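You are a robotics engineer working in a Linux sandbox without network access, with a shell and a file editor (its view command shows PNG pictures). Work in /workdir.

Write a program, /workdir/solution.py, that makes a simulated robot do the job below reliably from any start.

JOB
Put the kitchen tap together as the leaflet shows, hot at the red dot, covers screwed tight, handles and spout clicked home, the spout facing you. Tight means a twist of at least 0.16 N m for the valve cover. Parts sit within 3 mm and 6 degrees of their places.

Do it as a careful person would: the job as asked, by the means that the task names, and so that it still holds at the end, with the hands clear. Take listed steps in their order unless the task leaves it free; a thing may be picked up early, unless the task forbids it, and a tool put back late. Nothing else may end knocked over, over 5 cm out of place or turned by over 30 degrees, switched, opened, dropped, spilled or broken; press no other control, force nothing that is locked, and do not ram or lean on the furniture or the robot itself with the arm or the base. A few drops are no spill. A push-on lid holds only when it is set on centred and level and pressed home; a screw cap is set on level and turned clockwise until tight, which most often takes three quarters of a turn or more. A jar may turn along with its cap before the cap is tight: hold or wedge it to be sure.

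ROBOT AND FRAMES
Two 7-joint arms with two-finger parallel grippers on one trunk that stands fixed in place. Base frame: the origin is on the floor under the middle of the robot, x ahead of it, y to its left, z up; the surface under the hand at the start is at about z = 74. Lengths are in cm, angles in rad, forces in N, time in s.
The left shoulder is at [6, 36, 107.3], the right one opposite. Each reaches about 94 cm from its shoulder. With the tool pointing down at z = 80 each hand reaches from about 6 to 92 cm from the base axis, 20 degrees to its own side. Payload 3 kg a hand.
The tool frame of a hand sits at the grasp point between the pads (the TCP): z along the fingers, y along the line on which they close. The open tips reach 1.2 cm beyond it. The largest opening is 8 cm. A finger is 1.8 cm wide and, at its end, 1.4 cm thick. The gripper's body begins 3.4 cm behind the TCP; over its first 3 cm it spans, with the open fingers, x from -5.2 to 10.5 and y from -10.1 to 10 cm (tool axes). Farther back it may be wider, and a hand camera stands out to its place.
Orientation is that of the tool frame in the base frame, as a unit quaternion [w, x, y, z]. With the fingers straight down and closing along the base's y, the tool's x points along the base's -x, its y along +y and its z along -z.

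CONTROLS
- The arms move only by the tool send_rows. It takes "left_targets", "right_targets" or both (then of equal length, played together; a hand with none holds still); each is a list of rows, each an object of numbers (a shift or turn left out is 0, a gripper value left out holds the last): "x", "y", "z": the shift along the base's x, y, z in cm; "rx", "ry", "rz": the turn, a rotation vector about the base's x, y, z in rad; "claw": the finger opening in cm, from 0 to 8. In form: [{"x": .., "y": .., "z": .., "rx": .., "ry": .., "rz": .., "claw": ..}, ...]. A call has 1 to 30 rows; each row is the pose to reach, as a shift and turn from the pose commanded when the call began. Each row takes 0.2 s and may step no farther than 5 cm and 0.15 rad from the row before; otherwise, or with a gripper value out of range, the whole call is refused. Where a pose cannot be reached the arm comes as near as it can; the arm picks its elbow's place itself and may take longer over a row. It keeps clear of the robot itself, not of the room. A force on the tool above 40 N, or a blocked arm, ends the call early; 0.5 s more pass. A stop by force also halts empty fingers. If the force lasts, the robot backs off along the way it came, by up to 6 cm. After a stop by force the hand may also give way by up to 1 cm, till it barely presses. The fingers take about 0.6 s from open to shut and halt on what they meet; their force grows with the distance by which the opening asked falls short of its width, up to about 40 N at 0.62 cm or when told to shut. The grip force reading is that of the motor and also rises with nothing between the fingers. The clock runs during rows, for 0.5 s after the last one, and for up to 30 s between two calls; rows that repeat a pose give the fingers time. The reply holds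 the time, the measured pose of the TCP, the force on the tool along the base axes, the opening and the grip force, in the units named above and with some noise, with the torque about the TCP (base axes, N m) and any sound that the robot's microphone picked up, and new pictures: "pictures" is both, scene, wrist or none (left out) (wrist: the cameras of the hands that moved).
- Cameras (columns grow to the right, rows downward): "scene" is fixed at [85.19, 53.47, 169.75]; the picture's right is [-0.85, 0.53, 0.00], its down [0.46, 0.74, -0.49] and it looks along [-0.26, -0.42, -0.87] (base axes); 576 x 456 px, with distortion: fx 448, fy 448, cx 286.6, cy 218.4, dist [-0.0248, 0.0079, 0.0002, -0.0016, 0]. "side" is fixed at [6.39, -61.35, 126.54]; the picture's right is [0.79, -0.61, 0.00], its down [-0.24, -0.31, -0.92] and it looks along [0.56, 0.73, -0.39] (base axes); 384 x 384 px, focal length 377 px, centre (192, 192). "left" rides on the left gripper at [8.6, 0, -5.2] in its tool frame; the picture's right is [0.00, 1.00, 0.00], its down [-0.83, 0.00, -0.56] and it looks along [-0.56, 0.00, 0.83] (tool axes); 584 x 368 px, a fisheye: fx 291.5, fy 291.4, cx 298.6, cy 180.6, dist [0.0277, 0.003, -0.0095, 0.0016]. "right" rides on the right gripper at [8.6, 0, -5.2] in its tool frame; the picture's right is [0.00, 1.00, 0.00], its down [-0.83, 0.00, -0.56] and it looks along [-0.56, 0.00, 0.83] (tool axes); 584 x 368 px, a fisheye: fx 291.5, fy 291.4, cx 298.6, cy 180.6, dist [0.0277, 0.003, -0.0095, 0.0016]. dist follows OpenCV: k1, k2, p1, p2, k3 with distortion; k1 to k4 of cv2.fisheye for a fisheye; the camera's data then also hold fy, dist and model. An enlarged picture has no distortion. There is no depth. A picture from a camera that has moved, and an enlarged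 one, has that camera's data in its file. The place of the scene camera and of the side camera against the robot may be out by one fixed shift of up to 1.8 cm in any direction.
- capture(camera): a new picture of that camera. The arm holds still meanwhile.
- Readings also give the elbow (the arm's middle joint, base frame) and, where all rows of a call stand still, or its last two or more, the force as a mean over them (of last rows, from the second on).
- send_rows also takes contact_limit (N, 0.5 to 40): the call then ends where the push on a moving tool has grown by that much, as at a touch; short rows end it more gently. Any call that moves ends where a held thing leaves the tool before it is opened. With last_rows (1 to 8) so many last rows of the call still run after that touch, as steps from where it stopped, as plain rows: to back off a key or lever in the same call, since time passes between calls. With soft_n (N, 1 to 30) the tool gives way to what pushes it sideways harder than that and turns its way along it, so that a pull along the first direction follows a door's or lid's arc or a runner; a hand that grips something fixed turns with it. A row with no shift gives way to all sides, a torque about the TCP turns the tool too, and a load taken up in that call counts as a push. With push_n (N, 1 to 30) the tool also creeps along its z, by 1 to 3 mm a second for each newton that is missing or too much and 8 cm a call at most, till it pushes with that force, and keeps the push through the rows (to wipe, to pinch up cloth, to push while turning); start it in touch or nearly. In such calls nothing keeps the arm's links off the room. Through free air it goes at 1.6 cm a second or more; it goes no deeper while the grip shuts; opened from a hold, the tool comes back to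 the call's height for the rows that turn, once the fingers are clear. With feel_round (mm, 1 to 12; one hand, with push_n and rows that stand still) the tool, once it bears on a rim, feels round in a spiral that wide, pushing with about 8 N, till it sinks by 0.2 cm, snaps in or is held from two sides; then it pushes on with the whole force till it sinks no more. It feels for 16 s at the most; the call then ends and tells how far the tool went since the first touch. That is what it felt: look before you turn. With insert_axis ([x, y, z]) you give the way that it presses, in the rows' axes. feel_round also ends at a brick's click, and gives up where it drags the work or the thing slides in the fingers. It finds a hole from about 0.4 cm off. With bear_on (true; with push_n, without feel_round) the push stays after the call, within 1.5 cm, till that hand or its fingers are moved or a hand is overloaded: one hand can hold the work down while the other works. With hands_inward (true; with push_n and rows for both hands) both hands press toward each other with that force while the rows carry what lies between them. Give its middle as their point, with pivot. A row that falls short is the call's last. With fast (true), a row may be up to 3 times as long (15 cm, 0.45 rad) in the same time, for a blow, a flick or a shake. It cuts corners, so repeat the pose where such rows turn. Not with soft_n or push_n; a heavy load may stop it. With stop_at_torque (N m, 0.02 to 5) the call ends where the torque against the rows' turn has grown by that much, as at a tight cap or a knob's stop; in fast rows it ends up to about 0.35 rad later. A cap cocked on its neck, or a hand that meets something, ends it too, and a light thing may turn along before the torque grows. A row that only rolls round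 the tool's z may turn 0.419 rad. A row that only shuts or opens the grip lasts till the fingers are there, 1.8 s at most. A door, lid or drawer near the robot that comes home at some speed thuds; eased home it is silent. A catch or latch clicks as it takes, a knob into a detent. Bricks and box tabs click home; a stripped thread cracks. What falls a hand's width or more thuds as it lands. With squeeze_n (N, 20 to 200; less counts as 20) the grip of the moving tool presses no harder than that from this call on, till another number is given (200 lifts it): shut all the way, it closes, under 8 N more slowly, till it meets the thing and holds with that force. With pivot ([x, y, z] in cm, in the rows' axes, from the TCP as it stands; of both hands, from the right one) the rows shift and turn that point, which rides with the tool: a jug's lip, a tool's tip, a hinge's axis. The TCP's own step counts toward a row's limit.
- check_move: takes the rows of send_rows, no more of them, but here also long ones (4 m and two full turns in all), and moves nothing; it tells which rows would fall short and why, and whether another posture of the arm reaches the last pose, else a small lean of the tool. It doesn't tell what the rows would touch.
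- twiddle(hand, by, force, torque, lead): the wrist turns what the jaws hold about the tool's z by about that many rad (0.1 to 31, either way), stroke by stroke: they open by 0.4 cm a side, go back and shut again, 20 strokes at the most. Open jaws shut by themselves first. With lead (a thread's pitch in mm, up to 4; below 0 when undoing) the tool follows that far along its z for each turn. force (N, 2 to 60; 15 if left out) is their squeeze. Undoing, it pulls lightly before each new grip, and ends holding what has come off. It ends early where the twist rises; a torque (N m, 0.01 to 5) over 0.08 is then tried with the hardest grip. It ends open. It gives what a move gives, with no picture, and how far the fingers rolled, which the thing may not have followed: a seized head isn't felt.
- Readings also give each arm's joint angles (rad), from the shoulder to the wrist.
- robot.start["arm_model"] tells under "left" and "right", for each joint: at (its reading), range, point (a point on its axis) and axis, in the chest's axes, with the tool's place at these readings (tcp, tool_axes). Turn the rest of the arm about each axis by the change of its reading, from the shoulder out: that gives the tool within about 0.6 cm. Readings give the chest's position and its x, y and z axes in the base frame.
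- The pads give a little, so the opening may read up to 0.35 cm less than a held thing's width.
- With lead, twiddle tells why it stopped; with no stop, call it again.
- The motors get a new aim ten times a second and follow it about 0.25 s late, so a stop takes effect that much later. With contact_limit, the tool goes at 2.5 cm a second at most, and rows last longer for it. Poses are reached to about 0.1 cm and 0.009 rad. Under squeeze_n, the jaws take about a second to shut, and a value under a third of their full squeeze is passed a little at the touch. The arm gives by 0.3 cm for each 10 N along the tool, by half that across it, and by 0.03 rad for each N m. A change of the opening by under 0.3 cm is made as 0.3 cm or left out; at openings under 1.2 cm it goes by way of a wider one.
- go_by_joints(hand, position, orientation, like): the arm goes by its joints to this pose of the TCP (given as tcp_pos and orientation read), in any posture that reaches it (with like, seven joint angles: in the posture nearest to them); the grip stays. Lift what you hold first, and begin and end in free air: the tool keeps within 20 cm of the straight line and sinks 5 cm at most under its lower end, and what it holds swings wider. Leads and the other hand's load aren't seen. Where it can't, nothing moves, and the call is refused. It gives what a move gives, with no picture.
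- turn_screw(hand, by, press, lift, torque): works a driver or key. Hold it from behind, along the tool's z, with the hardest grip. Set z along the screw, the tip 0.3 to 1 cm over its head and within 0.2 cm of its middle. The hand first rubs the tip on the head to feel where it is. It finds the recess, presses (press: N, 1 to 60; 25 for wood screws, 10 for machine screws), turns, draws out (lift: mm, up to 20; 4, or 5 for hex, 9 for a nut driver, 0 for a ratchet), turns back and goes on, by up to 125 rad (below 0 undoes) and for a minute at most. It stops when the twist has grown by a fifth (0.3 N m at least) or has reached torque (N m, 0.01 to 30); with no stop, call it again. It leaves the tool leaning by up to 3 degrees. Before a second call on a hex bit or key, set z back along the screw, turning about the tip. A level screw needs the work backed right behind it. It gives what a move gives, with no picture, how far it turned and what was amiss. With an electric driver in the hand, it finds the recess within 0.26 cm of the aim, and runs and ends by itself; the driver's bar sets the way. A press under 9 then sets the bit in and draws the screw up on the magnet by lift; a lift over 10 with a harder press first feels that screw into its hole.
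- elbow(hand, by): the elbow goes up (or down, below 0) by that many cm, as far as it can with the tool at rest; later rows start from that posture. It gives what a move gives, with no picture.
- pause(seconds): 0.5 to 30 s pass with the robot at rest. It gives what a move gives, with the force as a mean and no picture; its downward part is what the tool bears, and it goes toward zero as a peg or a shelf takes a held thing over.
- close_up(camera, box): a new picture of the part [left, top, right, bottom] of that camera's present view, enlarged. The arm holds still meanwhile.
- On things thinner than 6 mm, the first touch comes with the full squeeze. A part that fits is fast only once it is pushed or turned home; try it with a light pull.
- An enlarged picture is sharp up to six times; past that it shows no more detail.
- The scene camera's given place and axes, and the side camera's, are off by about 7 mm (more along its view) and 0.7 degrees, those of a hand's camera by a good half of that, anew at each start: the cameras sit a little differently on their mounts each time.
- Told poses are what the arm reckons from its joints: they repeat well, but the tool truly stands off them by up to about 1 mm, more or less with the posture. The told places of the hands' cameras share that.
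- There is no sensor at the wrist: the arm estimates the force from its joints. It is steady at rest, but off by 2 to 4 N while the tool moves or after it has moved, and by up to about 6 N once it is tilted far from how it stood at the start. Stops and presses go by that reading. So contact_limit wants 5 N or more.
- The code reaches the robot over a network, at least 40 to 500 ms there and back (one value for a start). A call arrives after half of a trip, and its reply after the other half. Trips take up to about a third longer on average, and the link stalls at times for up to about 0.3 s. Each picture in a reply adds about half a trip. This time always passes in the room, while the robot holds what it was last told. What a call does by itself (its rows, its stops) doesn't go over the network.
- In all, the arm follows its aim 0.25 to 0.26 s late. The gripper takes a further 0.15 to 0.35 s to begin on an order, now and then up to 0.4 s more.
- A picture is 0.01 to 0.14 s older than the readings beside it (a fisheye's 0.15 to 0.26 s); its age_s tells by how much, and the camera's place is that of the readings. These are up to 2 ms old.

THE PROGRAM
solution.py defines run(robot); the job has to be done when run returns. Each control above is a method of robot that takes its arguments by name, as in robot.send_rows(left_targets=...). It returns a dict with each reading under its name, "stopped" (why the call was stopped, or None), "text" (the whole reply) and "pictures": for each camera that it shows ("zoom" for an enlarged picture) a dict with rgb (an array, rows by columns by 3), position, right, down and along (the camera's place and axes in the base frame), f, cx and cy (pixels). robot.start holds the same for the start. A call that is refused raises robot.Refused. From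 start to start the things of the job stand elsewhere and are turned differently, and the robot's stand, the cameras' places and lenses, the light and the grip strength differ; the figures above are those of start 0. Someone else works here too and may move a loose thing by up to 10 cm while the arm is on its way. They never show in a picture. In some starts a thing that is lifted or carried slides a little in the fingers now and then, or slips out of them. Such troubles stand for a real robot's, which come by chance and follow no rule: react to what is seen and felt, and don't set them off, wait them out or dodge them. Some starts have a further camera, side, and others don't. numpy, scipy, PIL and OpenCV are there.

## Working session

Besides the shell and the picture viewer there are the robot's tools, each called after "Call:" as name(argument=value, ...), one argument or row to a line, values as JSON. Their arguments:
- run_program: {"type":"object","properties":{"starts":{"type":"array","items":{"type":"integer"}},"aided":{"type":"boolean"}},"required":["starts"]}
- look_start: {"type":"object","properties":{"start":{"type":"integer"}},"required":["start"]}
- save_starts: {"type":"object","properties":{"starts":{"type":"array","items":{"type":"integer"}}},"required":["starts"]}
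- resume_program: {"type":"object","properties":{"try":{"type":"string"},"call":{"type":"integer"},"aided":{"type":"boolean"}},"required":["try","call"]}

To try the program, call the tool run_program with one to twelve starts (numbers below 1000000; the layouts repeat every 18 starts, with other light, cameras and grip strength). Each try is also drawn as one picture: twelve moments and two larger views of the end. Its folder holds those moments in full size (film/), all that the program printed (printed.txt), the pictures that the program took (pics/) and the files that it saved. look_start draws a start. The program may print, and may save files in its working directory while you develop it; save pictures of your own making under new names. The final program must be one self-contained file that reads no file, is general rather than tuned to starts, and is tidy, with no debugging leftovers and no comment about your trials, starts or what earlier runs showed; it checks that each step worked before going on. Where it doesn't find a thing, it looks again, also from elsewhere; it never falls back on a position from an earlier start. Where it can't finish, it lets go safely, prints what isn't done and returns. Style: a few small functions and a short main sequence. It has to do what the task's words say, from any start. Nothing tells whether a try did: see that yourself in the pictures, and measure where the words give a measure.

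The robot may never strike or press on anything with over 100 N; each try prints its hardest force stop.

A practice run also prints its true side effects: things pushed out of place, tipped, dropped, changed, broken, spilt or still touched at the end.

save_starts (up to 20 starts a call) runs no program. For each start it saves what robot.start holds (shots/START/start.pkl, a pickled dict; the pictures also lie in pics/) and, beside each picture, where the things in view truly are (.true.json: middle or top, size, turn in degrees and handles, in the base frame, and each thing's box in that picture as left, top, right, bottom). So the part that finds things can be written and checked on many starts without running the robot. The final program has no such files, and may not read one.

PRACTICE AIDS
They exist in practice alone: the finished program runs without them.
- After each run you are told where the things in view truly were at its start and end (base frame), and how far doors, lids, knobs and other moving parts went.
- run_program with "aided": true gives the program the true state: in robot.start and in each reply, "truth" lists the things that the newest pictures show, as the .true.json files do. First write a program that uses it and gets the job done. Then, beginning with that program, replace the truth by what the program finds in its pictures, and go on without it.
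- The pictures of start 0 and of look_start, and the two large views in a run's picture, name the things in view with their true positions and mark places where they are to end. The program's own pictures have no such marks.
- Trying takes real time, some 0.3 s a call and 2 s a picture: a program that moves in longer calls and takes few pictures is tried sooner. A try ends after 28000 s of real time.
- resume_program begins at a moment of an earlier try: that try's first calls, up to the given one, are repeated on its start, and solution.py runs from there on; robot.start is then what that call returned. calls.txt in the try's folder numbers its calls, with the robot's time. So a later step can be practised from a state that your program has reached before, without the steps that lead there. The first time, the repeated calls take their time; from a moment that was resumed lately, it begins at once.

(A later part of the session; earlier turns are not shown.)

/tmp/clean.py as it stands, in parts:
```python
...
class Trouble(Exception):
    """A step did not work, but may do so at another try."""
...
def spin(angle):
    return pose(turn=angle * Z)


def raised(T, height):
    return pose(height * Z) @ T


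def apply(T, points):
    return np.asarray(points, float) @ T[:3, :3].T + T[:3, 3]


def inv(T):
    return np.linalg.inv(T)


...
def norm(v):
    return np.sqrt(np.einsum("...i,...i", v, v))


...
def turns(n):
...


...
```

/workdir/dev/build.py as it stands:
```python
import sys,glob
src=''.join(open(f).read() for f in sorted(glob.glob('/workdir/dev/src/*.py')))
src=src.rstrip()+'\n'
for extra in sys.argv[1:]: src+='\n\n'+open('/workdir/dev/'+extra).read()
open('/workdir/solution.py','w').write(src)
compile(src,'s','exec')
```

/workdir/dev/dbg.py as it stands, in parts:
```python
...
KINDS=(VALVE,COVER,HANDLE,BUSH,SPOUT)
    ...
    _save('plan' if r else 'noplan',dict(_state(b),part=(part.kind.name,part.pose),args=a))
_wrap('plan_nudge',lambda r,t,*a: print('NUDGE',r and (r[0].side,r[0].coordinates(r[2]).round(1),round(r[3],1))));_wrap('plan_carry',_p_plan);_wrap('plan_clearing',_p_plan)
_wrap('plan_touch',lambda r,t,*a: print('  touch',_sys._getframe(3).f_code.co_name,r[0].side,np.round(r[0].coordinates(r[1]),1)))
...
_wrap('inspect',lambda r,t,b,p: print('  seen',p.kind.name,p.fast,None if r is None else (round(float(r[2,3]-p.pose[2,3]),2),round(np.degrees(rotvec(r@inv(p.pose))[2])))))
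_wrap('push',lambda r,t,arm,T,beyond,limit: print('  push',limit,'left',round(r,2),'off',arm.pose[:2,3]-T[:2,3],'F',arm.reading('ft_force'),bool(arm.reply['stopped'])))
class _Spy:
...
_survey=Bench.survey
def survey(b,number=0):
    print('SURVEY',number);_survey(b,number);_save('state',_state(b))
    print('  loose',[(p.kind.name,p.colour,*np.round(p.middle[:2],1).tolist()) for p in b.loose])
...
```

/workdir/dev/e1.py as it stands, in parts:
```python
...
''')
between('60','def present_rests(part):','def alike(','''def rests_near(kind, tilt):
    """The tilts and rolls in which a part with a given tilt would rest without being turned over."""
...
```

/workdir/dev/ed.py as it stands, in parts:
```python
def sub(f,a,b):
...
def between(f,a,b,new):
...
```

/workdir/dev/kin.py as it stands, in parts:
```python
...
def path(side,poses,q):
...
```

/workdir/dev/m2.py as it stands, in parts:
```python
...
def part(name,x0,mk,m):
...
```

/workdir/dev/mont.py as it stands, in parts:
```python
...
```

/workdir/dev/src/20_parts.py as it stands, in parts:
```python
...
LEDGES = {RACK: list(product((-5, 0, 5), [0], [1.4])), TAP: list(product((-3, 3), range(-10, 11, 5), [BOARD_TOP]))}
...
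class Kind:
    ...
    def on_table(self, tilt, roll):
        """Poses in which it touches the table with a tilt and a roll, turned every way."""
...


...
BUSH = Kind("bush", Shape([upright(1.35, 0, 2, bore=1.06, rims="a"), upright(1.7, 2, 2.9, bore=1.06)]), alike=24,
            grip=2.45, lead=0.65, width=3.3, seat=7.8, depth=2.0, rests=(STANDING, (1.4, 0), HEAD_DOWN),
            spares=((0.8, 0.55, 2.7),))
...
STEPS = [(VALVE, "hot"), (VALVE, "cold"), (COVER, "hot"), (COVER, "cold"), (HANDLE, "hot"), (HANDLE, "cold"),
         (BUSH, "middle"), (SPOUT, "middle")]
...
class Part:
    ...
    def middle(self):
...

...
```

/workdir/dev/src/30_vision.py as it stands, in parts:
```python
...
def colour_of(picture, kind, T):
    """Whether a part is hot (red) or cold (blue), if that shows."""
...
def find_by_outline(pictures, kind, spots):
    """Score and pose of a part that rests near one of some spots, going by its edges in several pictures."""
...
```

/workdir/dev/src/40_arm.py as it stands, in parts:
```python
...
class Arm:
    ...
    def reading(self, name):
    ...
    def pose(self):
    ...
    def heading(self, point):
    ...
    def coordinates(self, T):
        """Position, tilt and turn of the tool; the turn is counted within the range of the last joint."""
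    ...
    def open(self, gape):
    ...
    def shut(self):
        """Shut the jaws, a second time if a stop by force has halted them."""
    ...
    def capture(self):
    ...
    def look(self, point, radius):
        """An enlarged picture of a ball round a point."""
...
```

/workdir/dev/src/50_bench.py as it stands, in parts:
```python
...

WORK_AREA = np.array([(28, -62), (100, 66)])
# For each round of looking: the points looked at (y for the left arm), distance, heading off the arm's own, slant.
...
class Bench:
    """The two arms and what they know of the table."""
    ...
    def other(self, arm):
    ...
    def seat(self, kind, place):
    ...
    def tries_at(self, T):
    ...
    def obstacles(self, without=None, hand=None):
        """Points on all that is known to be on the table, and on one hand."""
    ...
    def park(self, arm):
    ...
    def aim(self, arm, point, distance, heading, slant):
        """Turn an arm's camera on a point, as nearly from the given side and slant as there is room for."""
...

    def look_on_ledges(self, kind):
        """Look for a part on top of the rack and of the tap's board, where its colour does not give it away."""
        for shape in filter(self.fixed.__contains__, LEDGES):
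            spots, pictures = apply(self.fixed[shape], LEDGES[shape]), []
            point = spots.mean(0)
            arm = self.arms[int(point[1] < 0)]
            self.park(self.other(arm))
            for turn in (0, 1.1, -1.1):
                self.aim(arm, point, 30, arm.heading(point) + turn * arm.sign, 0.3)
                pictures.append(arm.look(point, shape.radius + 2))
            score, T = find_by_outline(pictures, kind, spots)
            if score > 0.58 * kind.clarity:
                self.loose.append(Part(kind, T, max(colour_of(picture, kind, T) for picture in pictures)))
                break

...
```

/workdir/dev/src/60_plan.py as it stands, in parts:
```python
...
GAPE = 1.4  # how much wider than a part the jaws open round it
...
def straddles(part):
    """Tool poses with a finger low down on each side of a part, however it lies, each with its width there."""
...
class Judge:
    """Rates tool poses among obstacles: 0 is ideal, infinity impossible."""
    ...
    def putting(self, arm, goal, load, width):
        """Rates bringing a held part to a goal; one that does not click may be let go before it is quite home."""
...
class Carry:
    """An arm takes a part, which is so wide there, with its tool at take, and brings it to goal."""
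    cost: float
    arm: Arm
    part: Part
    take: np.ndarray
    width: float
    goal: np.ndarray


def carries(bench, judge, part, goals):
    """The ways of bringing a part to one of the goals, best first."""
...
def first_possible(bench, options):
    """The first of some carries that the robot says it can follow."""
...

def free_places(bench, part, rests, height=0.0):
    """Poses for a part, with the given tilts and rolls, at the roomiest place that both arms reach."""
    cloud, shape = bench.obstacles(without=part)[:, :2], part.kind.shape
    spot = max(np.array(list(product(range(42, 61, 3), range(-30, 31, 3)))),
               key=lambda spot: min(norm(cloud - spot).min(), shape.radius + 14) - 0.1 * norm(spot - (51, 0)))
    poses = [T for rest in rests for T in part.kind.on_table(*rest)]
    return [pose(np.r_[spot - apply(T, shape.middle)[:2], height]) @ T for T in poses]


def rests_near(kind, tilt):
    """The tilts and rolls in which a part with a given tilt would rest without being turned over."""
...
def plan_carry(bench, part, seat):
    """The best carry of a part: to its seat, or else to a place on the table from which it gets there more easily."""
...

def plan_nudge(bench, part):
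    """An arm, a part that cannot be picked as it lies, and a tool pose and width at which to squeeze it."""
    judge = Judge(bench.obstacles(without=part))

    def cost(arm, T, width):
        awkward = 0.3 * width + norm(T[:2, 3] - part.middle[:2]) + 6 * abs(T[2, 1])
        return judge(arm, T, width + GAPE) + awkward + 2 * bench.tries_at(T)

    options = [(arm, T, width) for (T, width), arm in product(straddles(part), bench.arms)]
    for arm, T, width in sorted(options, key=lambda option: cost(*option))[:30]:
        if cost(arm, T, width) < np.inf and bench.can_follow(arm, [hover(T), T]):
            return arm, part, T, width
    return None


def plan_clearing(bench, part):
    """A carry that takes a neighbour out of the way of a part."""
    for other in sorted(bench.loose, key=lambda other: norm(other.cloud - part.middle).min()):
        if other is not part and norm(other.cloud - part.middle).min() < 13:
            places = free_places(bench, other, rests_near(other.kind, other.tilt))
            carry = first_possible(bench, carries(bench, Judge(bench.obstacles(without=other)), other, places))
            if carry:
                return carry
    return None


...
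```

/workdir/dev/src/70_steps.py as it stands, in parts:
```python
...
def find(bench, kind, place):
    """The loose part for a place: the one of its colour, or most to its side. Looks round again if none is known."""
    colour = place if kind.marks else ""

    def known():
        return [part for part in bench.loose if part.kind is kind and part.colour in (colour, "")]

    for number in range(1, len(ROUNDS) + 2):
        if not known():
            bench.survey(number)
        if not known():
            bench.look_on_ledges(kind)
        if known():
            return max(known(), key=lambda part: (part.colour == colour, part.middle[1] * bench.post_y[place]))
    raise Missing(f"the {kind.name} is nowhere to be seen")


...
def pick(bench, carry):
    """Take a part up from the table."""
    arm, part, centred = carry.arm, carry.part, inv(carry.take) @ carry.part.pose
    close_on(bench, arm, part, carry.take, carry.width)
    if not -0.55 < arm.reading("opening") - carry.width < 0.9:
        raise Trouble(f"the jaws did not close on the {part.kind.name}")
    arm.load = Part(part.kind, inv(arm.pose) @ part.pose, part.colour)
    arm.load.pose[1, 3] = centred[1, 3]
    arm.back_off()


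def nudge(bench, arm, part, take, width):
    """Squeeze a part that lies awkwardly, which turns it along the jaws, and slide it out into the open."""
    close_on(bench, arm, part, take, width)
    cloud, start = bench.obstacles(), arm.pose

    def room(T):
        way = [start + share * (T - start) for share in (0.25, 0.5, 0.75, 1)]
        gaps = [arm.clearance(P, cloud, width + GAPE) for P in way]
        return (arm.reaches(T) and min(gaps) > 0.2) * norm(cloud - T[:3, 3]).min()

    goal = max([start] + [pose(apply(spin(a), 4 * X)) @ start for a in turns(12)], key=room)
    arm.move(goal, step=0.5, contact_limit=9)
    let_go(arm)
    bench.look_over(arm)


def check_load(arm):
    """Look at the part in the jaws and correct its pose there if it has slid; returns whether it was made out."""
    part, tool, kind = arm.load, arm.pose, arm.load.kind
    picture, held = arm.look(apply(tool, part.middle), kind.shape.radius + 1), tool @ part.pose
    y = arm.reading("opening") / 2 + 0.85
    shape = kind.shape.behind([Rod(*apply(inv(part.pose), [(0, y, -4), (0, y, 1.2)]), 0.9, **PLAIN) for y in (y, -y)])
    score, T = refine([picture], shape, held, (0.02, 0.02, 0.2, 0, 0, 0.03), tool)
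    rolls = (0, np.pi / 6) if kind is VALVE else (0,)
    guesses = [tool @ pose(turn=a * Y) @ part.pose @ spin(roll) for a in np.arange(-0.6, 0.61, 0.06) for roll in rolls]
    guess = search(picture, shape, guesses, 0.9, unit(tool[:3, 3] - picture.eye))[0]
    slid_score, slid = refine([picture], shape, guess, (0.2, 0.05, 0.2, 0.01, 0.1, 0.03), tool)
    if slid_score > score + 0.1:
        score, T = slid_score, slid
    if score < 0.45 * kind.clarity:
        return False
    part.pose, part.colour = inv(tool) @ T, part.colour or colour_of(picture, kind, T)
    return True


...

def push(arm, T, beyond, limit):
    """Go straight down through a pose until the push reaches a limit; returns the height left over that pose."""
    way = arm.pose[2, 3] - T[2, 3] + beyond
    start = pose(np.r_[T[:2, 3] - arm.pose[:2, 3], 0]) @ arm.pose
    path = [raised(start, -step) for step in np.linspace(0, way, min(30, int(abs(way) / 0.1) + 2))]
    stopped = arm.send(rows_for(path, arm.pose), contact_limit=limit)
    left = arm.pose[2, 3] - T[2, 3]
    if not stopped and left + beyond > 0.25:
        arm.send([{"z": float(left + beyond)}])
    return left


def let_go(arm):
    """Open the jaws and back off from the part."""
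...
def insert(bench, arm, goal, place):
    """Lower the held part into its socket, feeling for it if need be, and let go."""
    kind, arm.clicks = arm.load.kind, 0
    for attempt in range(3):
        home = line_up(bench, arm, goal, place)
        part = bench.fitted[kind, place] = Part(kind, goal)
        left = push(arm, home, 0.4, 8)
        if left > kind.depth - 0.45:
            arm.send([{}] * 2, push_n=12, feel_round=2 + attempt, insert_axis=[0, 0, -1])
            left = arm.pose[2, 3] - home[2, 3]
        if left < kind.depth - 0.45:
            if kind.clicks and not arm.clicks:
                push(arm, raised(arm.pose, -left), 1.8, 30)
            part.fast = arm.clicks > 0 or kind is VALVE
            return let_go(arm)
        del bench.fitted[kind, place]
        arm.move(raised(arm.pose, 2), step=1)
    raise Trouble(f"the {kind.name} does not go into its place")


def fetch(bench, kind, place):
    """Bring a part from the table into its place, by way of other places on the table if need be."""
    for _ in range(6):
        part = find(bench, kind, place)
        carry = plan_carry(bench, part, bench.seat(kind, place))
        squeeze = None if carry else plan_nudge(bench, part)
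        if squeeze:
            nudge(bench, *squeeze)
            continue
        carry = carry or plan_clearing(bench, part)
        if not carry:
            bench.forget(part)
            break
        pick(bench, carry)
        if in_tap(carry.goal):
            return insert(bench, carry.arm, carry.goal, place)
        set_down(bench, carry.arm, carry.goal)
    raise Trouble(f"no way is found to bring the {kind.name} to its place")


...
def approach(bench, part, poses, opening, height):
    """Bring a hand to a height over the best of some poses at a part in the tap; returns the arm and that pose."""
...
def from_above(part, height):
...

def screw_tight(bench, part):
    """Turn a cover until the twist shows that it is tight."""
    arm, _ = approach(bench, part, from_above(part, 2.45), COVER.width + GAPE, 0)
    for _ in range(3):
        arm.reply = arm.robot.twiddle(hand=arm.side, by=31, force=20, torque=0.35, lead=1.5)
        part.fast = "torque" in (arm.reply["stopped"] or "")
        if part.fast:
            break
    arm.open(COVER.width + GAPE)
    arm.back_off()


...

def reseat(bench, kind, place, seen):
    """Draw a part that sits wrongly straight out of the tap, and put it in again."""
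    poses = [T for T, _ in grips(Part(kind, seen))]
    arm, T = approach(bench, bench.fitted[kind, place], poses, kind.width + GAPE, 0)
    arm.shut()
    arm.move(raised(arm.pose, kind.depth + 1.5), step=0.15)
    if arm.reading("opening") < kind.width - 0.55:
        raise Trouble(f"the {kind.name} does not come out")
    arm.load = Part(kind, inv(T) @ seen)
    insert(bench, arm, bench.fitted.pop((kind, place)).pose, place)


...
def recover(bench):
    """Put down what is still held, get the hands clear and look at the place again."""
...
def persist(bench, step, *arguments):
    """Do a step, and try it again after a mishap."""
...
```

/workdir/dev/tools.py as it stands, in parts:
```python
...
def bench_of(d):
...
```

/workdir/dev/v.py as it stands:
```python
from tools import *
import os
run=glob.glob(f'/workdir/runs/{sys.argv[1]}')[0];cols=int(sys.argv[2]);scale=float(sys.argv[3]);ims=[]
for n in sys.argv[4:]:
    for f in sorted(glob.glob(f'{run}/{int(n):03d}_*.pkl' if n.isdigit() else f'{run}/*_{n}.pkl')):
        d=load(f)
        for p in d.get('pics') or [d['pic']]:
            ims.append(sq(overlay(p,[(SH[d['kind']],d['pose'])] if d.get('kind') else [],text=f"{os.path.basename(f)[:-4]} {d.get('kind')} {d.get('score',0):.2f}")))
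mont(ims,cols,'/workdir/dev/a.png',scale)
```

```bash
cd /workdir/dev; cp -r src src_bak_054; cat ed.py; python3 - <<'E'
from ed import *
sub('60','''    """An arm takes a part, which is so wide there, with its tool at take, and brings it to goal."""
''','''    """An arm takes a part with its tool at take, where it is so wide (or by slack less), and brings it to goal."""
''')
sub('60','''    goal: np.ndarray

''','''    goal: np.ndarray
    slack: float = 0.55

''')
between('60','def free_places(','def rests_near(','''def free_spot(bench, part):
    """The roomiest place for a part that both arms reach."""
    cloud, enough = bench.obstacles(without=part)[:, :2], part.kind.shape.radius + 14
    return max(np.array(list(product(range(42, 61, 3), range(-30, 31, 3)))),
               key=lambda spot: min(norm(cloud - spot).min(), enough) - 0.1 * norm(spot - (51, 0)))


def free_places(bench, part, rests, height=0.0):
    """Poses for a part at the free spot, with the given tilts and rolls."""
    spot, poses = free_spot(bench, part), [T for rest in rests for T in part.kind.on_table(*rest)]
    return [pose(np.r_[spot - apply(T, part.kind.shape.middle)[:2], height]) @ T for T in poses]


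''')
between('60','def plan_nudge(','def plan_clearing(','''def plan_rescue(bench, part):
    """A carry into the open for a part that offers no proper grip as it lies; the jaws will turn it as they shut."""
    judge, spot, options = Judge(bench.obstacles(without=part)), free_spot(bench, part), []
    places = [pose([*spot, -part.floor], a * Z) @ pose([*-part.middle[:2], 0]) @ part.pose for a in turns(12)]
    for (take, width), arm in product(straddles(part), bench.arms):
        awkward = 0.3 * width + norm(take[:2, 3] - part.middle[:2]) + 6 * abs(take[2, 1]) + 2 * bench.tries_at(take)
        options.append(Carry(judge(arm, take, width + GAPE) + awkward, arm, part, take, width, places[0], width - 0.6))
    options = sorted((carry for carry in options if carry.cost < np.inf), key=lambda carry: carry.cost)[:30]
    for carry in options:
        load = Part(part.kind, inv(carry.take) @ part.pose)
        carry.goal = min(places, key=lambda goal: judge.putting(carry.arm, goal, load, carry.width))
    return first_possible(bench, options)


''')
between('70','def nudge(','def check_load(','')
sub('70','if not -0.55 < arm.reading("opening") - carry.width < 0.9:','if not -carry.slack < arm.reading("opening") - carry.width < 0.9:')
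sub('70','''        carry = plan_carry(bench, part, bench.seat(kind, place))
        squeeze = None if carry else plan_nudge(bench, part)
        if squeeze:
            nudge(bench, *squeeze)
            continue
        carry = carry or plan_clearing(bench, part)
''','''        carry = plan_carry(bench, part, seat) or plan_rescue(bench, part) or plan_clearing(bench, part)
''')
sub('70','''        part = find(bench, kind, place)
        carry''','''        part, seat = find(bench, kind, place), bench.seat(kind, place)
        carry''')
# drift after feeling
sub('70','''        if left < kind.depth - 0.45:
            if kind.clicks''','''        if left < kind.depth - 0.45 and norm(arm.pose[:2, 3] - home[:2, 3]) < 0.4:
            if kind.clicks''')
# ledges and the socket's mouth
between('50','    def look_on_ledges(','    def survey(','''    def look_on(self, spots, kind):
        """Look for a part near some spots off the table, where its colour does not give it away."""
        point, pictures = spots.mean(0), []
        arm = self.arms[int(point[1] < 0)]
        self.park(self.other(arm))
        for turn in (0, 1.1, -1.1):
            self.aim(arm, point, 30, arm.heading(point) + turn * arm.sign, 0.3)
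            pictures.append(arm.look(point, max(norm(spots - point).max(), kind.shape.radius) + 4))
        score, T = find_by_outline(pictures, kind, spots)
        if score > 0.58 * kind.clarity:
            self.loose.append(Part(kind, T, max(colour_of(picture, kind, T) for picture in pictures)))

''')
sub('70','''        if not known():
            bench.look_on_ledges(kind)
''','''        for shape in filter(bench.fixed.__contains__, LEDGES):
            if not known():
                bench.look_on(apply(bench.fixed[shape], LEDGES[shape]), kind)
''')
sub('70','''            del bench.fitted[kind, place]
            raise Trouble(f"the {kind.name} is not in its place")''','''            del bench.fitted[kind, place]
            bench.look_on(apply(part.pose, np.outer(np.arange(kind.depth, 0, -0.3), Z)), kind)
            raise Trouble(f"the {kind.name} is not in its place")''')
sub('50','WORK_AREA = np.array([(28, -62), (100, 66)])','WORK_AREA = np.array([(20, -62), (100, 66)])')
# the bush is pressed by its flange
sub('70','''def reseat(''','''def press_by_flange(bench, part, seen):
    """Take the bush by its flange and press it down; the pads soften the jolt when it gives way."""
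    arm, T = approach(bench, part, from_above(part, 3.57), BUSH.width + GAPE, seen[2, 3] - part.pose[2, 3])
    arm.shut()
    push(arm, T, 1.8, 30)
    part.fast = True
    let_go(arm)


def reseat(''')
sub('70','''            screw_tight(bench, part)
''','''            screw_tight(bench, part)
        elif kind is BUSH and not part.fast:
            press_by_flange(bench, part, seen)
''')
E
sed -i "s/_wrap('plan_nudge',lambda r,t,\*a: print('NUDGE',r and (r\[0\].side,r\[0\].coordinates(r\[2\]).round(1),round(r\[3\],1))));/_wrap('plan_rescue',lambda r,t,b,p: (print('RESCUE'),_p_plan(r,t,b,p)));/" dbg.py; grep -n "plan_rescue" dbg.py | cut -c1-150
python3 - <<'E'
import sys;sys.path.insert(0,'/workdir/dev')
from tools import *
import time
for f in ['054_start91/112_noplan.pkl']+[sorted(glob.glob(f'/workdir/runs/{r}/*_noplan.pkl'))[0][14:] for r in ('054_start97','047_start73','037_start60','025_start34','037_start62','047_start65','047_start76','023_start28')]:
    d=load('/workdir/runs/'+f);b=bench_of(d);part=[p for p in b.loose if np.allclose(p.pose,d['part'][1])][0]
    t=time.time();c=plan_carry(b,part,d['args'][0]);r=plan_rescue(b,part)
    print(f,part.kind.name,bool(c),r and (r.arm.side,r.arm.coordinates(r.take).round(1),round(r.width,1),r.arm.coordinates(r.goal@inv(part.pose)@r.take).round(1)),round(time.time()-t,1))
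# the flange grip in every layout
for f in sorted(glob.glob('/workdir/runs/05[14]_start*')):
    g=[x for x in sorted(glob.glob(f+'/*_plan.pkl')) if load(x)['part'][0]=='spout']
    if not g: continue
    b=bench_of(load(g[0]));part=b.fitted[BUSH,'middle'];j=Judge(b.obstacles(without=part))
    print(int(f.split('start')[1])%18,sum(j(a,T,4.7)<np.inf for a in b.arms for T in from_above(part,3.57)),round(min(j(a,T,4.7) for a in b.arms for T in from_above(part,3.57)),2),end=' | ')
E
```

```text
def sub(f,a,b):
    import glob
    p=glob.glob(f'/workdir/dev/src/{f}*.py')[0]
    s=open(p).read();assert s.count(a)==1,(f,a,s.count(a));open(p,'w').write(s.replace(a,b))
def between(f,a,b,new):
    import glob
    p=glob.glob(f'/workdir/dev/src/{f}*.py')[0]
    s=open(p).read();assert s.count(a)==1,(f,a,s.count(a));i=s.index(a);j=s.index(b,i) if b else len(s)
    open(p,'w').write(s[:i]+new+s[j:])
45:_wrap('plan_rescue',lambda r,t,b,p: (print('RESCUE'),_p_plan(r,t,b,p)));_wrap('plan_carry',_p_plan);_wrap('plan_clearing',_p_plan)
054_start91/112_noplan.pkl bush False ('left', array([81.7,  7.7, 77. , -0.4, -0.1,  0. , -0.3]), np.float64(3.8), array([48.3,  0.1, 77. , -0.3,  0.3,  0. , -1.3])) 7.0
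054_start97/064_noplan.pkl cover False ('left', array([91.2, 31.7, 75.8, -0.1, -0.4,  0. , -3.4]), np.float64(3.8), array([42.4, 16.6, 75.8,  0.4,  0.1, -0. , -1.3])) 5.3
047_start73/017_noplan.pkl valve False ('left', array([68.3,  9.7, 75.6, -0. ,  0. ,  0. , -1.6]), np.float64(4.7), array([45.6, -0. , 75.6, -0. , -0. ,  0. , -1.6])) 8.0
037_start60/016_noplan.pkl valve False ('left', array([75.7, 30.1, 76.8, -0.3, -0.2,  0. ,  0.5]), np.float64(3.4), array([48.3,  0. , 76.8,  0. ,  0.4, -0. , -1.6])) 6.9
025_start34/002_noplan.pkl handle False ('right', array([ 67.6, -39.1,  75.6,   0. ,  -0. ,   0. ,   0.8]), np.float64(3.8), array([41.9,  6. , 75.5,  0. , -0. ,  0. ,  1.8])) 7.6
037_start62/123_noplan.pkl handle False ('left', array([67.4, 25.1, 75.6, -0. ,  0. ,  0. , -1.6]), np.float64(4.8), array([42.4, 12. , 75.6, -0. ,  0. ,  0. , -1.6])) 5.9
047_start65/092_noplan.pkl bush False ('left', array([84.6, 17.2, 77. , -0.4, -0.1,  0. , -0.3]), np.float64(3.8), array([51.3,  0.1, 77. , -0.3,  0.3,  0. , -1.3])) 5.4
047_start76/029_noplan.pkl valve True ('right', array([84. , -4.5, 76.9,  0.4, -0.2,  0. ,  3.2]), np.float64(3.1), array([44.7,  9.7, 76.9, -0.2, -0.4,  0. ,  1.6])) 1.7
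023_start28/086_noplan.pkl bush False ('left', array([91.4, 34.8, 77. , -0.1, -0.4,  0. , -1.3]), np.float64(3.8), array([41.7,  0.1, 77. , -0.3, -0.3,  0. , -1.8])) 4.9
5 6 1.41 | 6 6 1.23 | 7 7 1.23 | 8 8 1.24 | 9 3 1.23 | 10 11 1.23 | 11 3 1.23 | 12 6 1.23 | 13 7 1.23 | 14 7 1.23 | 15 7 1.23 | 16 6 1.23 | 10 7 1.23 | 17 6 1.23 | 2 8 1.24 | 3 7 1.23 | 4 3 1.23 | 5 6 1.42 | 6 6 1.23 | 7 7 1.23 | 8 8 1.24 | 
```

```bash
cd /workdir/dev; python3 - <<'E'
from ed import *
sub('50','max(norm(spots - point).max(), kind.shape.radius) + 4','norm(spots - point).max() + kind.shape.radius + 2')
sub('70','''            del bench.fitted[kind, place]
            bench.look_on(apply(part.pose, np.outer(np.arange(kind.depth, 0, -0.3), Z)), kind)
''','''            bench.look_on(apply(part.pose, np.outer(np.arange(kind.depth, 0, -0.3), Z)), kind)
            del bench.fitted[kind, place]
''')
E
cat > m_resume.py <<'E'
# practice only: go on from a saved state of the bench
_CASES=[('054_start91',222,'112_noplan','',1),('054_start97',149,'064_noplan','',1),('047_start73',91,'017_noplan','',1),
('037_start60',92,'016_noplan','',1),('037_start62',356,'123_noplan','',1),('054_start99',263,'120_plan','fit',2),('054_start90',315,'157_plan','forget',1),
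('047_start65',233,'092_noplan','',1)]
def _run(robot):
    now=robot._r.start['time_s']
    def when(c): return abs(now-[float(l.split()[1]) for l in open(f'/workdir/runs/{c[0]}/calls.txt') if l.split()[0]==str(c[1])][0])
    run_,call,state,how,steps=min(_CASES,key=when);print('The case',run_,call)
    d=_pk.load(open(f'/workdir/runs/{run_}/{state}.pkl','rb'));KD={k.name:k for k in KINDS}
    robot._r.start['pictures']={s:robot.capture(camera=s)['pictures'][s] for s in ('left','right')}
    b=Bench(robot);b.fixed={globals()[k]:v for k,v in d['fixed'].items()};b.post_y=d['post_y']
    b.loose=[Part(KD[k],T,c) for k,T,c in d['loose'] if not(how and np.allclose(T,d['part'][1]))]
    b.fitted={(KD[k],pl):Part(KD[k],T,fast=True) for k,pl,T in d['fitted']}
    for a,m,t in zip(b.arms,d['mounts'],d['tints']): a.mount,a.table_tint=m,t
    todo=[s for s in STEPS if s not in b.fitted][:steps]
    if how=='fit': b.fitted[todo[0]]=Part(todo[0][0],d['args'][0])
    else: recover(b)
    try:
        for step in todo: persist(b,install,*step)
    except Missing as m: print('Stopped',m)
    print('The steps are done.')
E
ls ../runs/054_start99/*_plan.pkl | tail -1;  ls ../runs/054_start90/*_plan.pkl | tail -1; sed -n 259,266p ../runs/054_start99/calls.txt; python3 build.py dbg.py m_resume.py
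```

```text
../runs/054_start99/120_plan.pkl
../runs/054_start90/156_plan.pkl
259 647.3 s send_rows
260 659.8 s send_rows
261 661.0 s send_rows
262 663.5 s send_rows
263 664.9 s send_rows
264 665.1 s close_up
265 667.8 s send_rows
266 667.9 s close_up
```

```bash
cd /workdir/dev; sed -i "s/157_plan/156_plan/; s/('054_start99',263/('054_start99',262/" m_resume.py; python3 build.py dbg.py m_resume.py
```

```text
(no output)
```

Call:
resume_program(
  try="054_start99",
  call=262,
)

```text
start 99: the program ran to its end; ended at 853 s after 87 calls; force stops 0; side effects: none; picture: runs/061_start99/film.png
truly, at the start (base frame, cm): hot tap valve middle [63.5, -9.5, 77.0], turned 67.0 degrees; cold tap valve middle [64.1, 8.9, 77.0], turned -17.0 degrees; spout bush middle [68.4, 21.7, 75.4], turned -141.0 degrees; valve cover middle [83.8, 22.8, 75.3], turned -159.0 degrees; hot tap handle middle [47.0, -8.3, 75.6], turned -137.0 degrees; valve cover middle [78.6, 32.0, 75.3], turned -179.0 degrees; cold tap handle middle [55.3, -27.3, 75.6], turned -136.0 degrees; tap spout middle [82.4, -38.1, 75.2], turned -154.0 degrees
truly, at the end (base frame, cm): hot tap valve middle [74.5, 1.6, 85.5], turned 30.0 degrees; cold tap valve middle [74.5, -13.5, 85.5], turned -30.0 degrees; spout bush middle [74.5, -5.9, 83.3], turned -132.0 degrees; valve cover middle [74.5, -13.5, 85.1], turned -163.0 degrees; hot tap handle middle [74.5, 1.6, 88.6], turned -91.0 degrees; valve cover middle [74.5, 1.5, 85.1], turned 150.0 degrees; cold tap handle middle [74.5, -13.5, 88.6], turned 180.0 degrees; tap spout middle [68.5, -6.0, 91.9], turned -89.0 degrees
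The case 054_start99 262
Trying again: the bush is not in its place.
The steps are done.
```

Call:
resume_program(
  try="054_start91",
  call=222,
)

```text
start 91: the program ran to its end; ended at 695 s after 59 calls; force stops 0; side effects: none; picture: runs/062_start91/film.png
truly, at the start (base frame, cm): hot tap valve middle [73.8, 22.3, 77.0], turned -110.0 degrees; cold tap valve middle [51.4, 28.0, 77.0], turned -1.0 degrees; spout bush middle [81.5, 7.4, 75.4], turned 56.0 degrees; valve cover middle [84.8, 21.4, 75.3], turned -34.0 degrees; hot tap handle middle [54.6, -28.9, 75.6], turned 47.0 degrees; valve cover middle [69.1, 27.9, 75.3], turned -12.0 degrees; cold tap handle middle [53.0, -41.9, 75.6], turned 65.0 degrees; tap spout middle [75.2, -31.8, 75.2], turned -126.0 degrees
truly, at the end (base frame, cm): hot tap valve middle [69.5, 1.6, 85.5], turned -143.0 degrees; cold tap valve middle [69.5, -13.4, 85.5], turned 29.0 degrees; spout bush middle [69.5, -6.0, 83.3], turned -45.0 degrees; valve cover middle [69.5, -13.5, 85.1], turned -58.0 degrees; hot tap handle middle [69.5, 1.6, 88.6], turned 1.0 degrees; valve cover middle [69.5, 1.5, 85.1], turned -44.0 degrees; cold tap handle middle [69.5, -13.4, 88.6], turned 90.0 degrees; tap spout middle [75.2, -31.8, 75.2], turned -126.0 degrees; tap leaflet middle [96.4, -6.2, 87.3], turned -90.0 degrees
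The case 054_start91 222
The steps are done.
```

Call:
resume_program(
  try="054_start90",
  call=315,
)

```text
start 90: the program ran to its end; ended at 804 s after 37 calls; force stops 0; side effects: none; picture: runs/063_start90/film.png
truly, at the start (base frame, cm): hot tap valve middle [79.9, 9.4, 77.0], turned 50.0 degrees; cold tap valve middle [52.0, 29.0, 77.0], turned -117.0 degrees; spout bush middle [57.3, 22.6, 75.4], turned -11.0 degrees; valve cover middle [71.6, 47.5, 75.3], turned -61.0 degrees; hot tap handle middle [45.9, 3.0, 75.6], turned 135.0 degrees; valve cover middle [54.7, 43.4, 75.3], turned -149.0 degrees; cold tap handle middle [50.8, -12.5, 75.6], turned -40.0 degrees; tap spout middle [69.8, -16.6, 75.2], turned -122.0 degrees
truly, at the end (base frame, cm): hot tap valve middle [64.5, 21.5, 85.5], turned 30.0 degrees; cold tap valve middle [64.6, 6.5, 85.5], turned -150.0 degrees; spout bush middle [64.5, 14.0, 83.3], turned -61.0 degrees; valve cover middle [64.5, 21.5, 85.1], turned -84.0 degrees; hot tap handle middle [64.5, 21.5, 88.6], turned -180.0 degrees; valve cover middle [64.5, 6.5, 85.1], turned 168.0 degrees; cold tap handle middle [64.6, 6.5, 88.6], turned 91.0 degrees; tap spout middle [69.9, -16.8, 75.2], turned -123.0 degrees; tap leaflet middle [94.4, 16.0, 87.3], turned -90.0 degrees
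The case 054_start90 315
The steps are done.
```

```bash
cd /workdir/runs; for d in 061_* 062_* 063_*; do echo == $d; grep -v "   fit " $d/log.txt | cut -c1-200 | head -40; done
```

```text
== 061_start99
The case 054_start99 262
  seen bush False None
LEDGE 24 bush 0.9 [74.46 -5.89 83.46 19.25 -1.68] cpu 3.4
Trying again: the bush is not in its place.
PLAN #16 bush  [74.5 -5.9 83.5 19.2] ('right', 3.3, array([75.2, -6.6, 86.4,  0.2,  0.2,  0.7]), array([74.5, -6. , 84.9,  0. , -0. ,  0.8]), 0) cpu 0.9
   load True 3.31 [-0.08  0.02  0.06] [-0.02 -0.   -0.  ] true-fit None
  shift [ 0.01 -0.02  0.  ]
  push 8 left 1.96 off [0.01 0.05] F [1.3, 0.4, 0.1] True
  # 32 send_ro 735.0 the right tool went since the first touch: [0.09, 0.02, -0.77]
  seen bush False (1.07, -6)
  touch press_by_flange right [74.5 -6.  85.4  0.  -0.   0.   0.9]
  push 30 left 0.84 off [0.08 0.08] F [0.4, -0.9, 2.8] True
  seen bush True (1.04, -1)
  touch press_home right [74.5 -6.  85.9  0.  -0.   0.   0.9]
  push 7 left 0.99 off [-0.04  0.04] F [2.3, 0.6, -0.1] True
  push 30 left -0.02 off [ 0.   -0.14] F [1.7, -1.3, 3.6] True
  seen bush True (0.08, -3)
PLAN #60 spout  [ 81.5 -26.3  75.2  90. ] ('right', 2.2, array([ 75.2, -40.2,  75.6,   0.7,  -0. ,  -1.6]), array([74. , -6.4, 97.2,  0.9, -0.3,  1.8]), 0) cpu 0.1
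  LOAD True 2.3 [-0.08 -0.25  0.46] [ 0.03  0.02 -0.06] true-fit None
  shift [0.14 0.08 0.  ]
  push 8 left 0.37 off [-0.04  0.06] F [0.0, -3.4, 4.4] True
  # 82 send_ro 840.9 heard: snap
  push 30 left 0.09 off [-0.18  0.13] F [-3.4, -3.7, 4.1] True
  seen spout True (-0.05, 0)
The steps are done.
cpu 14
== 062_start91
The case 054_start91 222
PLAN #6 bush  [81.6  7.4 74.   0. ] None cpu 3.5
RESCUE
PLAN #8 bush  [81.6  7.4 74.   0. ] ('left', np.float64(3.8), array([81.7,  7.7, 77. , -0.4, -0.1, -0.3]), array([48.3,  0.1, 77. , -0.3,  0.3, -1.3]), 0) cpu 3.4
   load True 3.27 [-0.03  0.07 -0.08] [ 0.    0.   -0.01] true-fit None
  push 6 left 0.01 off [0.   0.04] F [1.2, 2.3, 2.9] False
   recognise 11 1.38 bush  [48.1  -0.02 74.    0.   -4.59] cpu 2.0
PLAN #29 bush  [48.1 -0.  74.   0. ] ('right', 3.3, array([48.1, -0. , 77.1,  0. , -0. ,  1.5]), array([69.5, -6. , 84.9,  0. , -0. ,  0.8]), 0) cpu 2.8
   load True 3.3 [ 0.05  0.   -0.06] [ 0.  0. -0.] true-fit None
  shift [-0.02  0.01  0.  ]
  push 8 left 2.08 off [ 0.08 -0.04] F [1.9, 0.3, 3.8] True
  # 45 send_ro 667.6 the right tool went since the first touch: [-0.18, -0.06, -0.8] STOP it sank and bears again, or is held from two sides; the comm
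  seen bush False (1.18, 0)
  touch press_by_flange right [69.5 -6.  85.4  0.  -0.   0.   0.9]
  push 30 left -0.03 off [0.1  0.09] F [1.0, 1.4, 3.7] True
  seen bush True (0.04, 0)
The steps are done.
cpu 14
== 063_start90
The case 054_start90 315
   recognise 1 1.38 bush  [29.03  7.64 74.    0.   -4.6 ] cpu 2.0
PLAN #8 bush  [29.   7.6 74.   0. ] ('left', 3.3, array([29. ,  7.6, 77.1, -0. ,  0. , -1.7]), array([64.5, 14. , 84.9, -0. , -0. , -0.8]), 0) cpu 2.7
   load True 3.22 [ 0.08 -0.03 -0.01] [-0.  0.  0.] true-fit None
  shift [-0.05  0.01  0.  ]
  push 8 left 0.24 off [0.07 0.02] F [-0.3, -3.0, 1.6] True
  seen bush False (0.05, 1)
  touch press_by_flange left [64.5 14.  85.4 -0.  -0.   0.  -0.9]
  push 30 left 0.08 off [-0.04  0.  ] F [-4.8, -0.5, 5.4] True
  seen bush True (0.03, 0)
The steps are done.
cpu 7
```

```bash
cd /workdir/dev; python3 - <<'E'
from ed import *
sub('70','''def push(arm, T, beyond, limit):
    """Go straight down through a pose until the push reaches a limit; returns the height left over that pose."""
    way = arm.pose[2, 3] - T[2, 3] + beyond
    start = pose(np.r_[T[:2, 3] - arm.pose[:2, 3], 0]) @ arm.pose
    path = [raised(start, -step) for step in np.linspace(0, way, min(30, int(abs(way) / 0.1) + 2))]
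''','''def push(arm, T, beyond, limit, wiggle=0.0):
    """Go straight down through a pose until the push reaches a limit; returns the height left over that pose."""
    way = arm.pose[2, 3] - T[2, 3] + beyond
    start = pose(np.r_[T[:2, 3] - arm.pose[:2, 3], 0]) @ arm.pose
    steps = np.linspace(0, way, min(30, int(abs(way) / 0.1) + 2))
    path = [raised(start, -step) @ spin(wiggle * np.sin(8 * step)) for step in steps]
''')
sub('70','''    push(arm, T, 1.8, 30)
    part.fast = True
''','''    push(arm, T, 1.8, 30, wiggle=0.07)
    part.fast = True
''')
sub('70','''    """Take the bush by its flange and press it down; the pads soften the jolt when it gives way."""''','''    """Take the bush by its flange and work it down, so that it does not give way with a jolt."""''')
E
sed -i 's/lambda r,t,arm,T,beyond,limit: print/lambda r,t,arm,T,beyond,limit,*a: print/' dbg.py; python3 build.py dbg.py m_resume.py
```

```text
(no output)
```

Call:
resume_program(
  try="047_start73",
  call=91,
)

```text
start 73: the program ran to its end; ended at 266 s after 48 calls; force stops 0; side effects: none; picture: runs/064_start73/film.png
truly, at the start (base frame, cm): hot tap valve middle [73.8, 22.3, 77.0], turned -110.0 degrees; cold tap valve middle [51.4, 28.0, 77.0], turned -1.0 degrees; spout bush middle [81.5, 7.4, 75.4], turned 56.0 degrees; valve cover middle [84.8, 21.3, 75.3], turned -34.0 degrees; hot tap handle middle [54.6, -29.0, 75.6], turned 47.0 degrees; valve cover middle [69.1, 27.9, 75.3], turned -12.0 degrees; cold tap handle middle [53.0, -41.9, 75.6], turned 65.0 degrees; tap spout middle [75.1, -31.8, 75.2], turned -126.0 degrees
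truly, at the end (base frame, cm): hot tap valve middle [69.5, 1.5, 85.5], turned 30.0 degrees; cold tap valve middle [51.4, 28.0, 77.0], turned -1.0 degrees; spout bush middle [81.5, 7.4, 75.4], turned 56.0 degrees; valve cover middle [84.8, 21.3, 75.3], turned -34.0 degrees; hot tap handle middle [54.6, -29.0, 75.6], turned 47.0 degrees; valve cover middle [69.1, 27.9, 75.3], turned -12.0 degrees; cold tap handle middle [53.0, -41.9, 75.6], turned 65.0 degrees; tap spout middle [75.1, -31.8, 75.2], turned -126.0 degrees; tap leaflet middle [96.4, -6.2, 87.3], turned -90.0 degrees
The case 047_start73 91
The steps are done.
```

Call:
resume_program(
  try="037_start60",
  call=92,
)

```text
start 60: the program ran to its end; ended at 316 s after 78 calls; force stops 0; side effects: none; picture: runs/065_start60/film.png
truly, at the start (base frame, cm): hot tap valve middle [80.2, 18.1, 77.0], turned 54.0 degrees; cold tap valve middle [49.8, 30.3, 77.0], turned 89.0 degrees; spout bush middle [64.5, 27.2, 75.4], turned 70.0 degrees; valve cover middle [78.4, 32.1, 75.3], turned -23.0 degrees; hot tap handle middle [59.8, -15.9, 75.6], turned 75.0 degrees; valve cover middle [63.1, 39.5, 75.3], turned -31.0 degrees; cold tap handle middle [71.1, -23.2, 75.6], turned -177.0 degrees; tap spout middle [83.4, -23.6, 75.2], turned -129.0 degrees
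truly, at the end (base frame, cm): hot tap valve middle [74.5, 11.5, 85.5], turned 29.0 degrees; cold tap valve middle [49.8, 30.3, 77.0], turned 89.0 degrees; spout bush middle [64.5, 27.2, 75.4], turned 70.0 degrees; valve cover middle [79.5, 33.4, 75.3], turned -12.0 degrees; hot tap handle middle [59.8, -15.9, 75.6], turned 75.0 degrees; valve cover middle [63.1, 39.5, 75.3], turned -31.0 degrees; cold tap handle middle [71.1, -23.2, 75.6], turned -177.0 degrees; tap spout middle [83.4, -23.6, 75.2], turned -129.0 degrees; tap leaflet middle [103.8, -3.0, 87.3], turned -86.0 degrees
The case 037_start60 92
Trying again: the jaws did not close on the valve.
Trying again: the valve is not where it was.
The steps are done.
```

Call:
resume_program(
  try="054_start97",
  call=149,
)

```text
start 97: the program ran to its end; ended at 547 s after 60 calls; force stops 0; side effects: none; picture: runs/066_start97/film.png
truly, at the start (base frame, cm): hot tap valve middle [59.7, 15.3, 77.0], turned -42.0 degrees; cold tap valve middle [80.7, 10.1, 77.0], turned 34.0 degrees; spout bush middle [71.4, 49.4, 75.4], turned -3.0 degrees; valve cover middle [92.6, 31.3, 75.3], turned 84.0 degrees; hot tap handle middle [46.9, 0.2, 75.6], turned 57.0 degrees; valve cover middle [81.9, 38.2, 75.3], turned -119.0 degrees; cold tap handle middle [55.5, -19.7, 75.6], turned -18.0 degrees; tap spout middle [76.5, -23.1, 75.2], turned -130.0 degrees
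truly, at the end (base frame, cm): hot tap valve middle [69.5, 16.5, 85.5], turned -150.0 degrees; cold tap valve middle [69.6, 1.6, 85.5], turned 150.0 degrees; spout bush middle [71.4, 49.4, 75.4], turned -3.0 degrees; valve cover middle [69.5, 1.5, 85.1], turned -178.0 degrees; hot tap handle middle [46.9, 0.2, 75.6], turned 57.0 degrees; valve cover middle [69.5, 16.5, 85.1], turned -144.0 degrees; cold tap handle middle [55.5, -19.7, 75.6], turned -18.0 degrees; tap spout middle [76.5, -23.1, 75.2], turned -130.0 degrees; tap leaflet middle [98.1, 5.2, 87.3], turned -94.0 degrees
The case 054_start97 149
The steps are done.
```

Call:
resume_program(
  try="054_start99",
  call=262,
)

```text
start 99: the program ran to its end; ended at 835 s after 75 calls; force stops 0; side effects: none; picture: runs/067_start99/film.png
truly, at the start (base frame, cm): hot tap valve middle [63.5, -9.5, 77.0], turned 67.0 degrees; cold tap valve middle [64.1, 8.9, 77.0], turned -17.0 degrees; spout bush middle [68.4, 21.7, 75.4], turned -141.0 degrees; valve cover middle [83.8, 22.8, 75.3], turned -159.0 degrees; hot tap handle middle [47.0, -8.3, 75.6], turned -137.0 degrees; valve cover middle [78.6, 32.0, 75.3], turned -179.0 degrees; cold tap handle middle [55.3, -27.3, 75.6], turned -136.0 degrees; tap spout middle [82.4, -38.1, 75.2], turned -154.0 degrees
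truly, at the end (base frame, cm): spout bush middle [74.6, -6.0, 83.3], turned -24.0 degrees; valve cover middle [74.5, -13.5, 85.1], turned -163.0 degrees; hot tap handle middle [74.5, 1.6, 88.6], turned -91.0 degrees; valve cover middle [74.5, 1.5, 85.1], turned 150.0 degrees; cold tap handle middle [74.5, -13.5, 88.6], turned 180.0 degrees; tap spout middle [68.5, -5.9, 91.9], turned -91.0 degrees
The case 054_start99 262
Trying again: the bush is not in its place.
The steps are done.
```

```bash
cd /workdir/runs; for d in 064_* 065_* 066_* 067_*; do echo == $d; grep -v "   fit " $d/log.txt | cut -c1-200 | head -32; done
```

```text
== 064_start73
The case 047_start73 91
PLAN #6 valve hot [70.2  7.9 74.9 85.4] None cpu 3.2
RESCUE
PLAN #7 valve hot [70.2  7.9 74.9 85.4] ('left', np.float64(4.7), array([68.3,  9.7, 75.6, -0. ,  0. , -1.6]), array([45.6, -0. , 75.6, -0. , -0. , -1.6]), 85) cpu 4.5
  LOAD False 2.58 [0. 0. 0.] [ 0. -0.  0.] true-fit None
  push 6 left 0.77 off [0.02 0.04] F [0.2, -0.6, -0.1] True
   recognise 11 1.04 valve hot [  47.12   -2.1    74.93   85.37 -145.37] cpu 1.8
PLAN #27 valve hot [47.1 -2.1 74.9 85.4] ('right', 2.6, array([45.5,  0.5, 75.9, -0.5, -0.3,  2.1]), array([69.1,  0.9, 85.6,  0.8, -0.4,  1.1]), 0) cpu 0.2
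   recognise 13 0.42 spout  [  26.39  -22.99   75.2    90.   -179.64] cpu 0.7
   load True 2.48 [ 0.05  0.02 -0.01] [ 0. -0.  0.] true-fit None
  shift [-0.03 -0.13  0.  ]
  push 8 left 0.39 off [0.02 0.06] F [0.0, -0.9, 1.7] True
  seen valve True (0.05, 0)
The steps are done.
cpu 13
== 065_start60
The case 037_start60 92
PLAN #6 valve hot [78.8 29.2 74.9 85.4] None cpu 5.4
RESCUE
PLAN #7 valve hot [78.8 29.2 74.9 85.4] ('left', np.float64(3.4), array([75.7, 30.1, 76.8, -0.3, -0.2,  0.5]), array([48.3,  0. , 76.8,  0. ,  0.4, -1.6]), 85) cpu 4.5
Trying again: the jaws did not close on the valve.
   recognise 9 0.7 valve hot [  78.97   28.33   74.93   85.37 -141.61] cpu 1.7
   recognise 10 0.96 cover  [79.02 33.22 74.    0.    5.52] cpu 1.7
   recognise 11 0.72 valve hot [  79.     28.29   74.93   85.37 -141.33] cpu 1.9
PLAN #24 valve hot [79.  28.3 74.9 85.4] None cpu 3.2
RESCUE
PLAN #25 valve hot [79.  28.3 74.9 85.4] ('left', np.float64(4.6), array([77.8, 30.6, 75.6, -0. ,  0. , -1.8]), array([48.6,  0.1, 75.5, -0. , -0. , -1.3]), 85) cpu 3.6
Trying again: the valve is not where it was.
   recognise 20 0.69 valve hot [  78.98   28.33   74.93   85.37 -141.72] cpu 2.1
PLAN #37 valve hot [79.  28.3 74.9 85.4] None cpu 3.5
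RESCUE
PLAN #38 valve hot [79.  28.3 74.9 85.4] ('left', np.float64(4.6), array([77.8, 30.7, 75.6,  0. , -0. ,  1.3]), array([47.4, -0.1, 75.6, -0. , -0. , -1.3]), 85) cpu 3.8
  LOAD False 2.58 [0. 0. 0.] [-0.  0. -0.] true-fit None
  push 6 left 0.03 off [-0.04 -0.03] F [1.2, 1.7, 5.2] False
   recognise 31 0.9 valve hot [45.81  2.01 74.93 85.37 42.95] cpu 1.8
PLAN #58 valve hot [45.8  2.  74.9 85.4] ('left', 2.6, array([47.9, -0.4, 75.8,  0.5,  0.5, -0.9]), array([74.3, 12.1, 85.7, -0.7, -0.4, -1. ]), 0) cpu 0.2
   load True 2.47 [0.03 0.05 0.05] [ 0.   -0.   -0.02] true-fit None
  shift [-0.02 -0.04  0.  ]
  push 8 left 0.3 off [-0.02  0.04] F [2.5, -1.3, 0.8] True
  seen valve True (0.04, -1)
The steps are done.
cpu 38
== 066_start97
The case 054_start97 149
PLAN #6 cover  [92.6 31.3 74.   0. ] None cpu 3.0
RESCUE
PLAN #7 cover  [92.6 31.3 74.   0. ] ('left', np.float64(3.8), array([91.2, 31.7, 75.8, -0.1, -0.4, -3.4]), array([42.4, 16.6, 75.8,  0.4,  0.1, -1.3]), 0) cpu 1.8
   load True 3.58 [ 0.07 -0.02 -0.06] [ 0.  0. -0.] true-fit None
  push 6 left 0.05 off [ 0.04 -0.07] F [0.6, -0.8, 1.0] True
   recognise 11 1.17 cover  [42.03 17.92 74.    0.    6.88] cpu 1.7
PLAN #29 cover  [42.  17.9 74.   0. ] ('right', 3.8, array([42. , 17.9, 76. ,  0. ,  0. ,  1.7]), array([69.5,  1.5, 85.8,  0. , -0. ,  1.3]), 0) cpu 2.7
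   load True 3.7 [ 0.03  0.03 -0.02] [-0.  0.  0.] true-fit None
  shift [0.08 0.03 0.  ]
  push 8 left 0.53 off [-0.02  0.  ] F [0.5, 0.0, 2.4] True
  seen cover False (0.48, -2)
  touch screw_tight right [69.5  1.5 86.2  0.  -0.   0.   1.2]
  # 55 twiddle 518.4 fingers rolled: 18.326
  # 56 twiddle 541.4 fingers rolled: 0.367 STOP the twist at the wrist rose to the torque asked for
  seen cover True (0.06, 0)
The steps are done.
cpu 12
== 067_start99
The case 054_start99 262
  seen bush False None
LEDGE 24 bush 0.95 [74.43 -5.86 83.45 20.12  2.73] cpu 4.2
Trying again: the bush is not in its place.
PLAN #16 bush  [74.4 -5.9 83.4 20.1] ('right', 3.3, array([75.2, -6.6, 86.4,  0.2,  0.2, -1.3]), array([74.5, -6. , 84.9,  0.1, -0.1,  0.8]), 0) cpu 0.9
   load True 3.31 [-0.02 -0.02  0.05] [-0.   -0.   -0.02] true-fit None
  shift [ 0.03 -0.01  0.  ]
  push 8 left 1.65 off [0.04 0.05] F [0.9, 0.3, -0.6] True
  # 33 send_ro 743.2 the right tool went since the first touch: [0.02, -0.03, -0.74]
  seen bush False (1.06, 5)
  touch press_by_flange right [74.5 -6.  85.4  0.  -0.   0.   0.9]
  push 30 left -0.06 off [0.16 0.15] F [2.9, 0.4, 1.9] True
  seen bush True (0.09, 1)
PLAN #48 spout  [ 81.5 -26.3  75.2  90. ] ('right', 2.2, array([ 75.2, -40.2,  75.6,   0.7,  -0. ,  -1.6]), array([74. , -6.4, 97.2,  0.9, -0.3,  1.8]), 0) cpu 0.1
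  LOAD True 2.3 [-0.38 -0.32  0.83] [ 0.08  0.01 -0.01] true-fit None
  shift [0.1  0.12 0.  ]
  push 8 left 0.28 off [0.03 0.03] F [0.1, -2.2, 3.1] True
  # 70 send_ro 823.0 heard: snap
  push 30 left 0.04 off [-0.21  0.05] F [-2.8, -2.0, 2.8] True
  seen spout True (0.0, -1)
The steps are done.
cpu 14
```

```bash
cd /workdir/dev; python3 v.py '064_start73' 2 1 13 11; grep -h "recognise" ../runs/05[14]*/log.txt ../runs/06*/log.txt | awk '{gsub(/[\[\]]/," "); x=($5=="hot"||$5=="cold")?$6:$5; if (x<36) print $3,$4,x}' | tr '\n' ';'
```

```text
0.64 handle 35.35;1.38 bush 29.03;0.42 spout 26.39;
```

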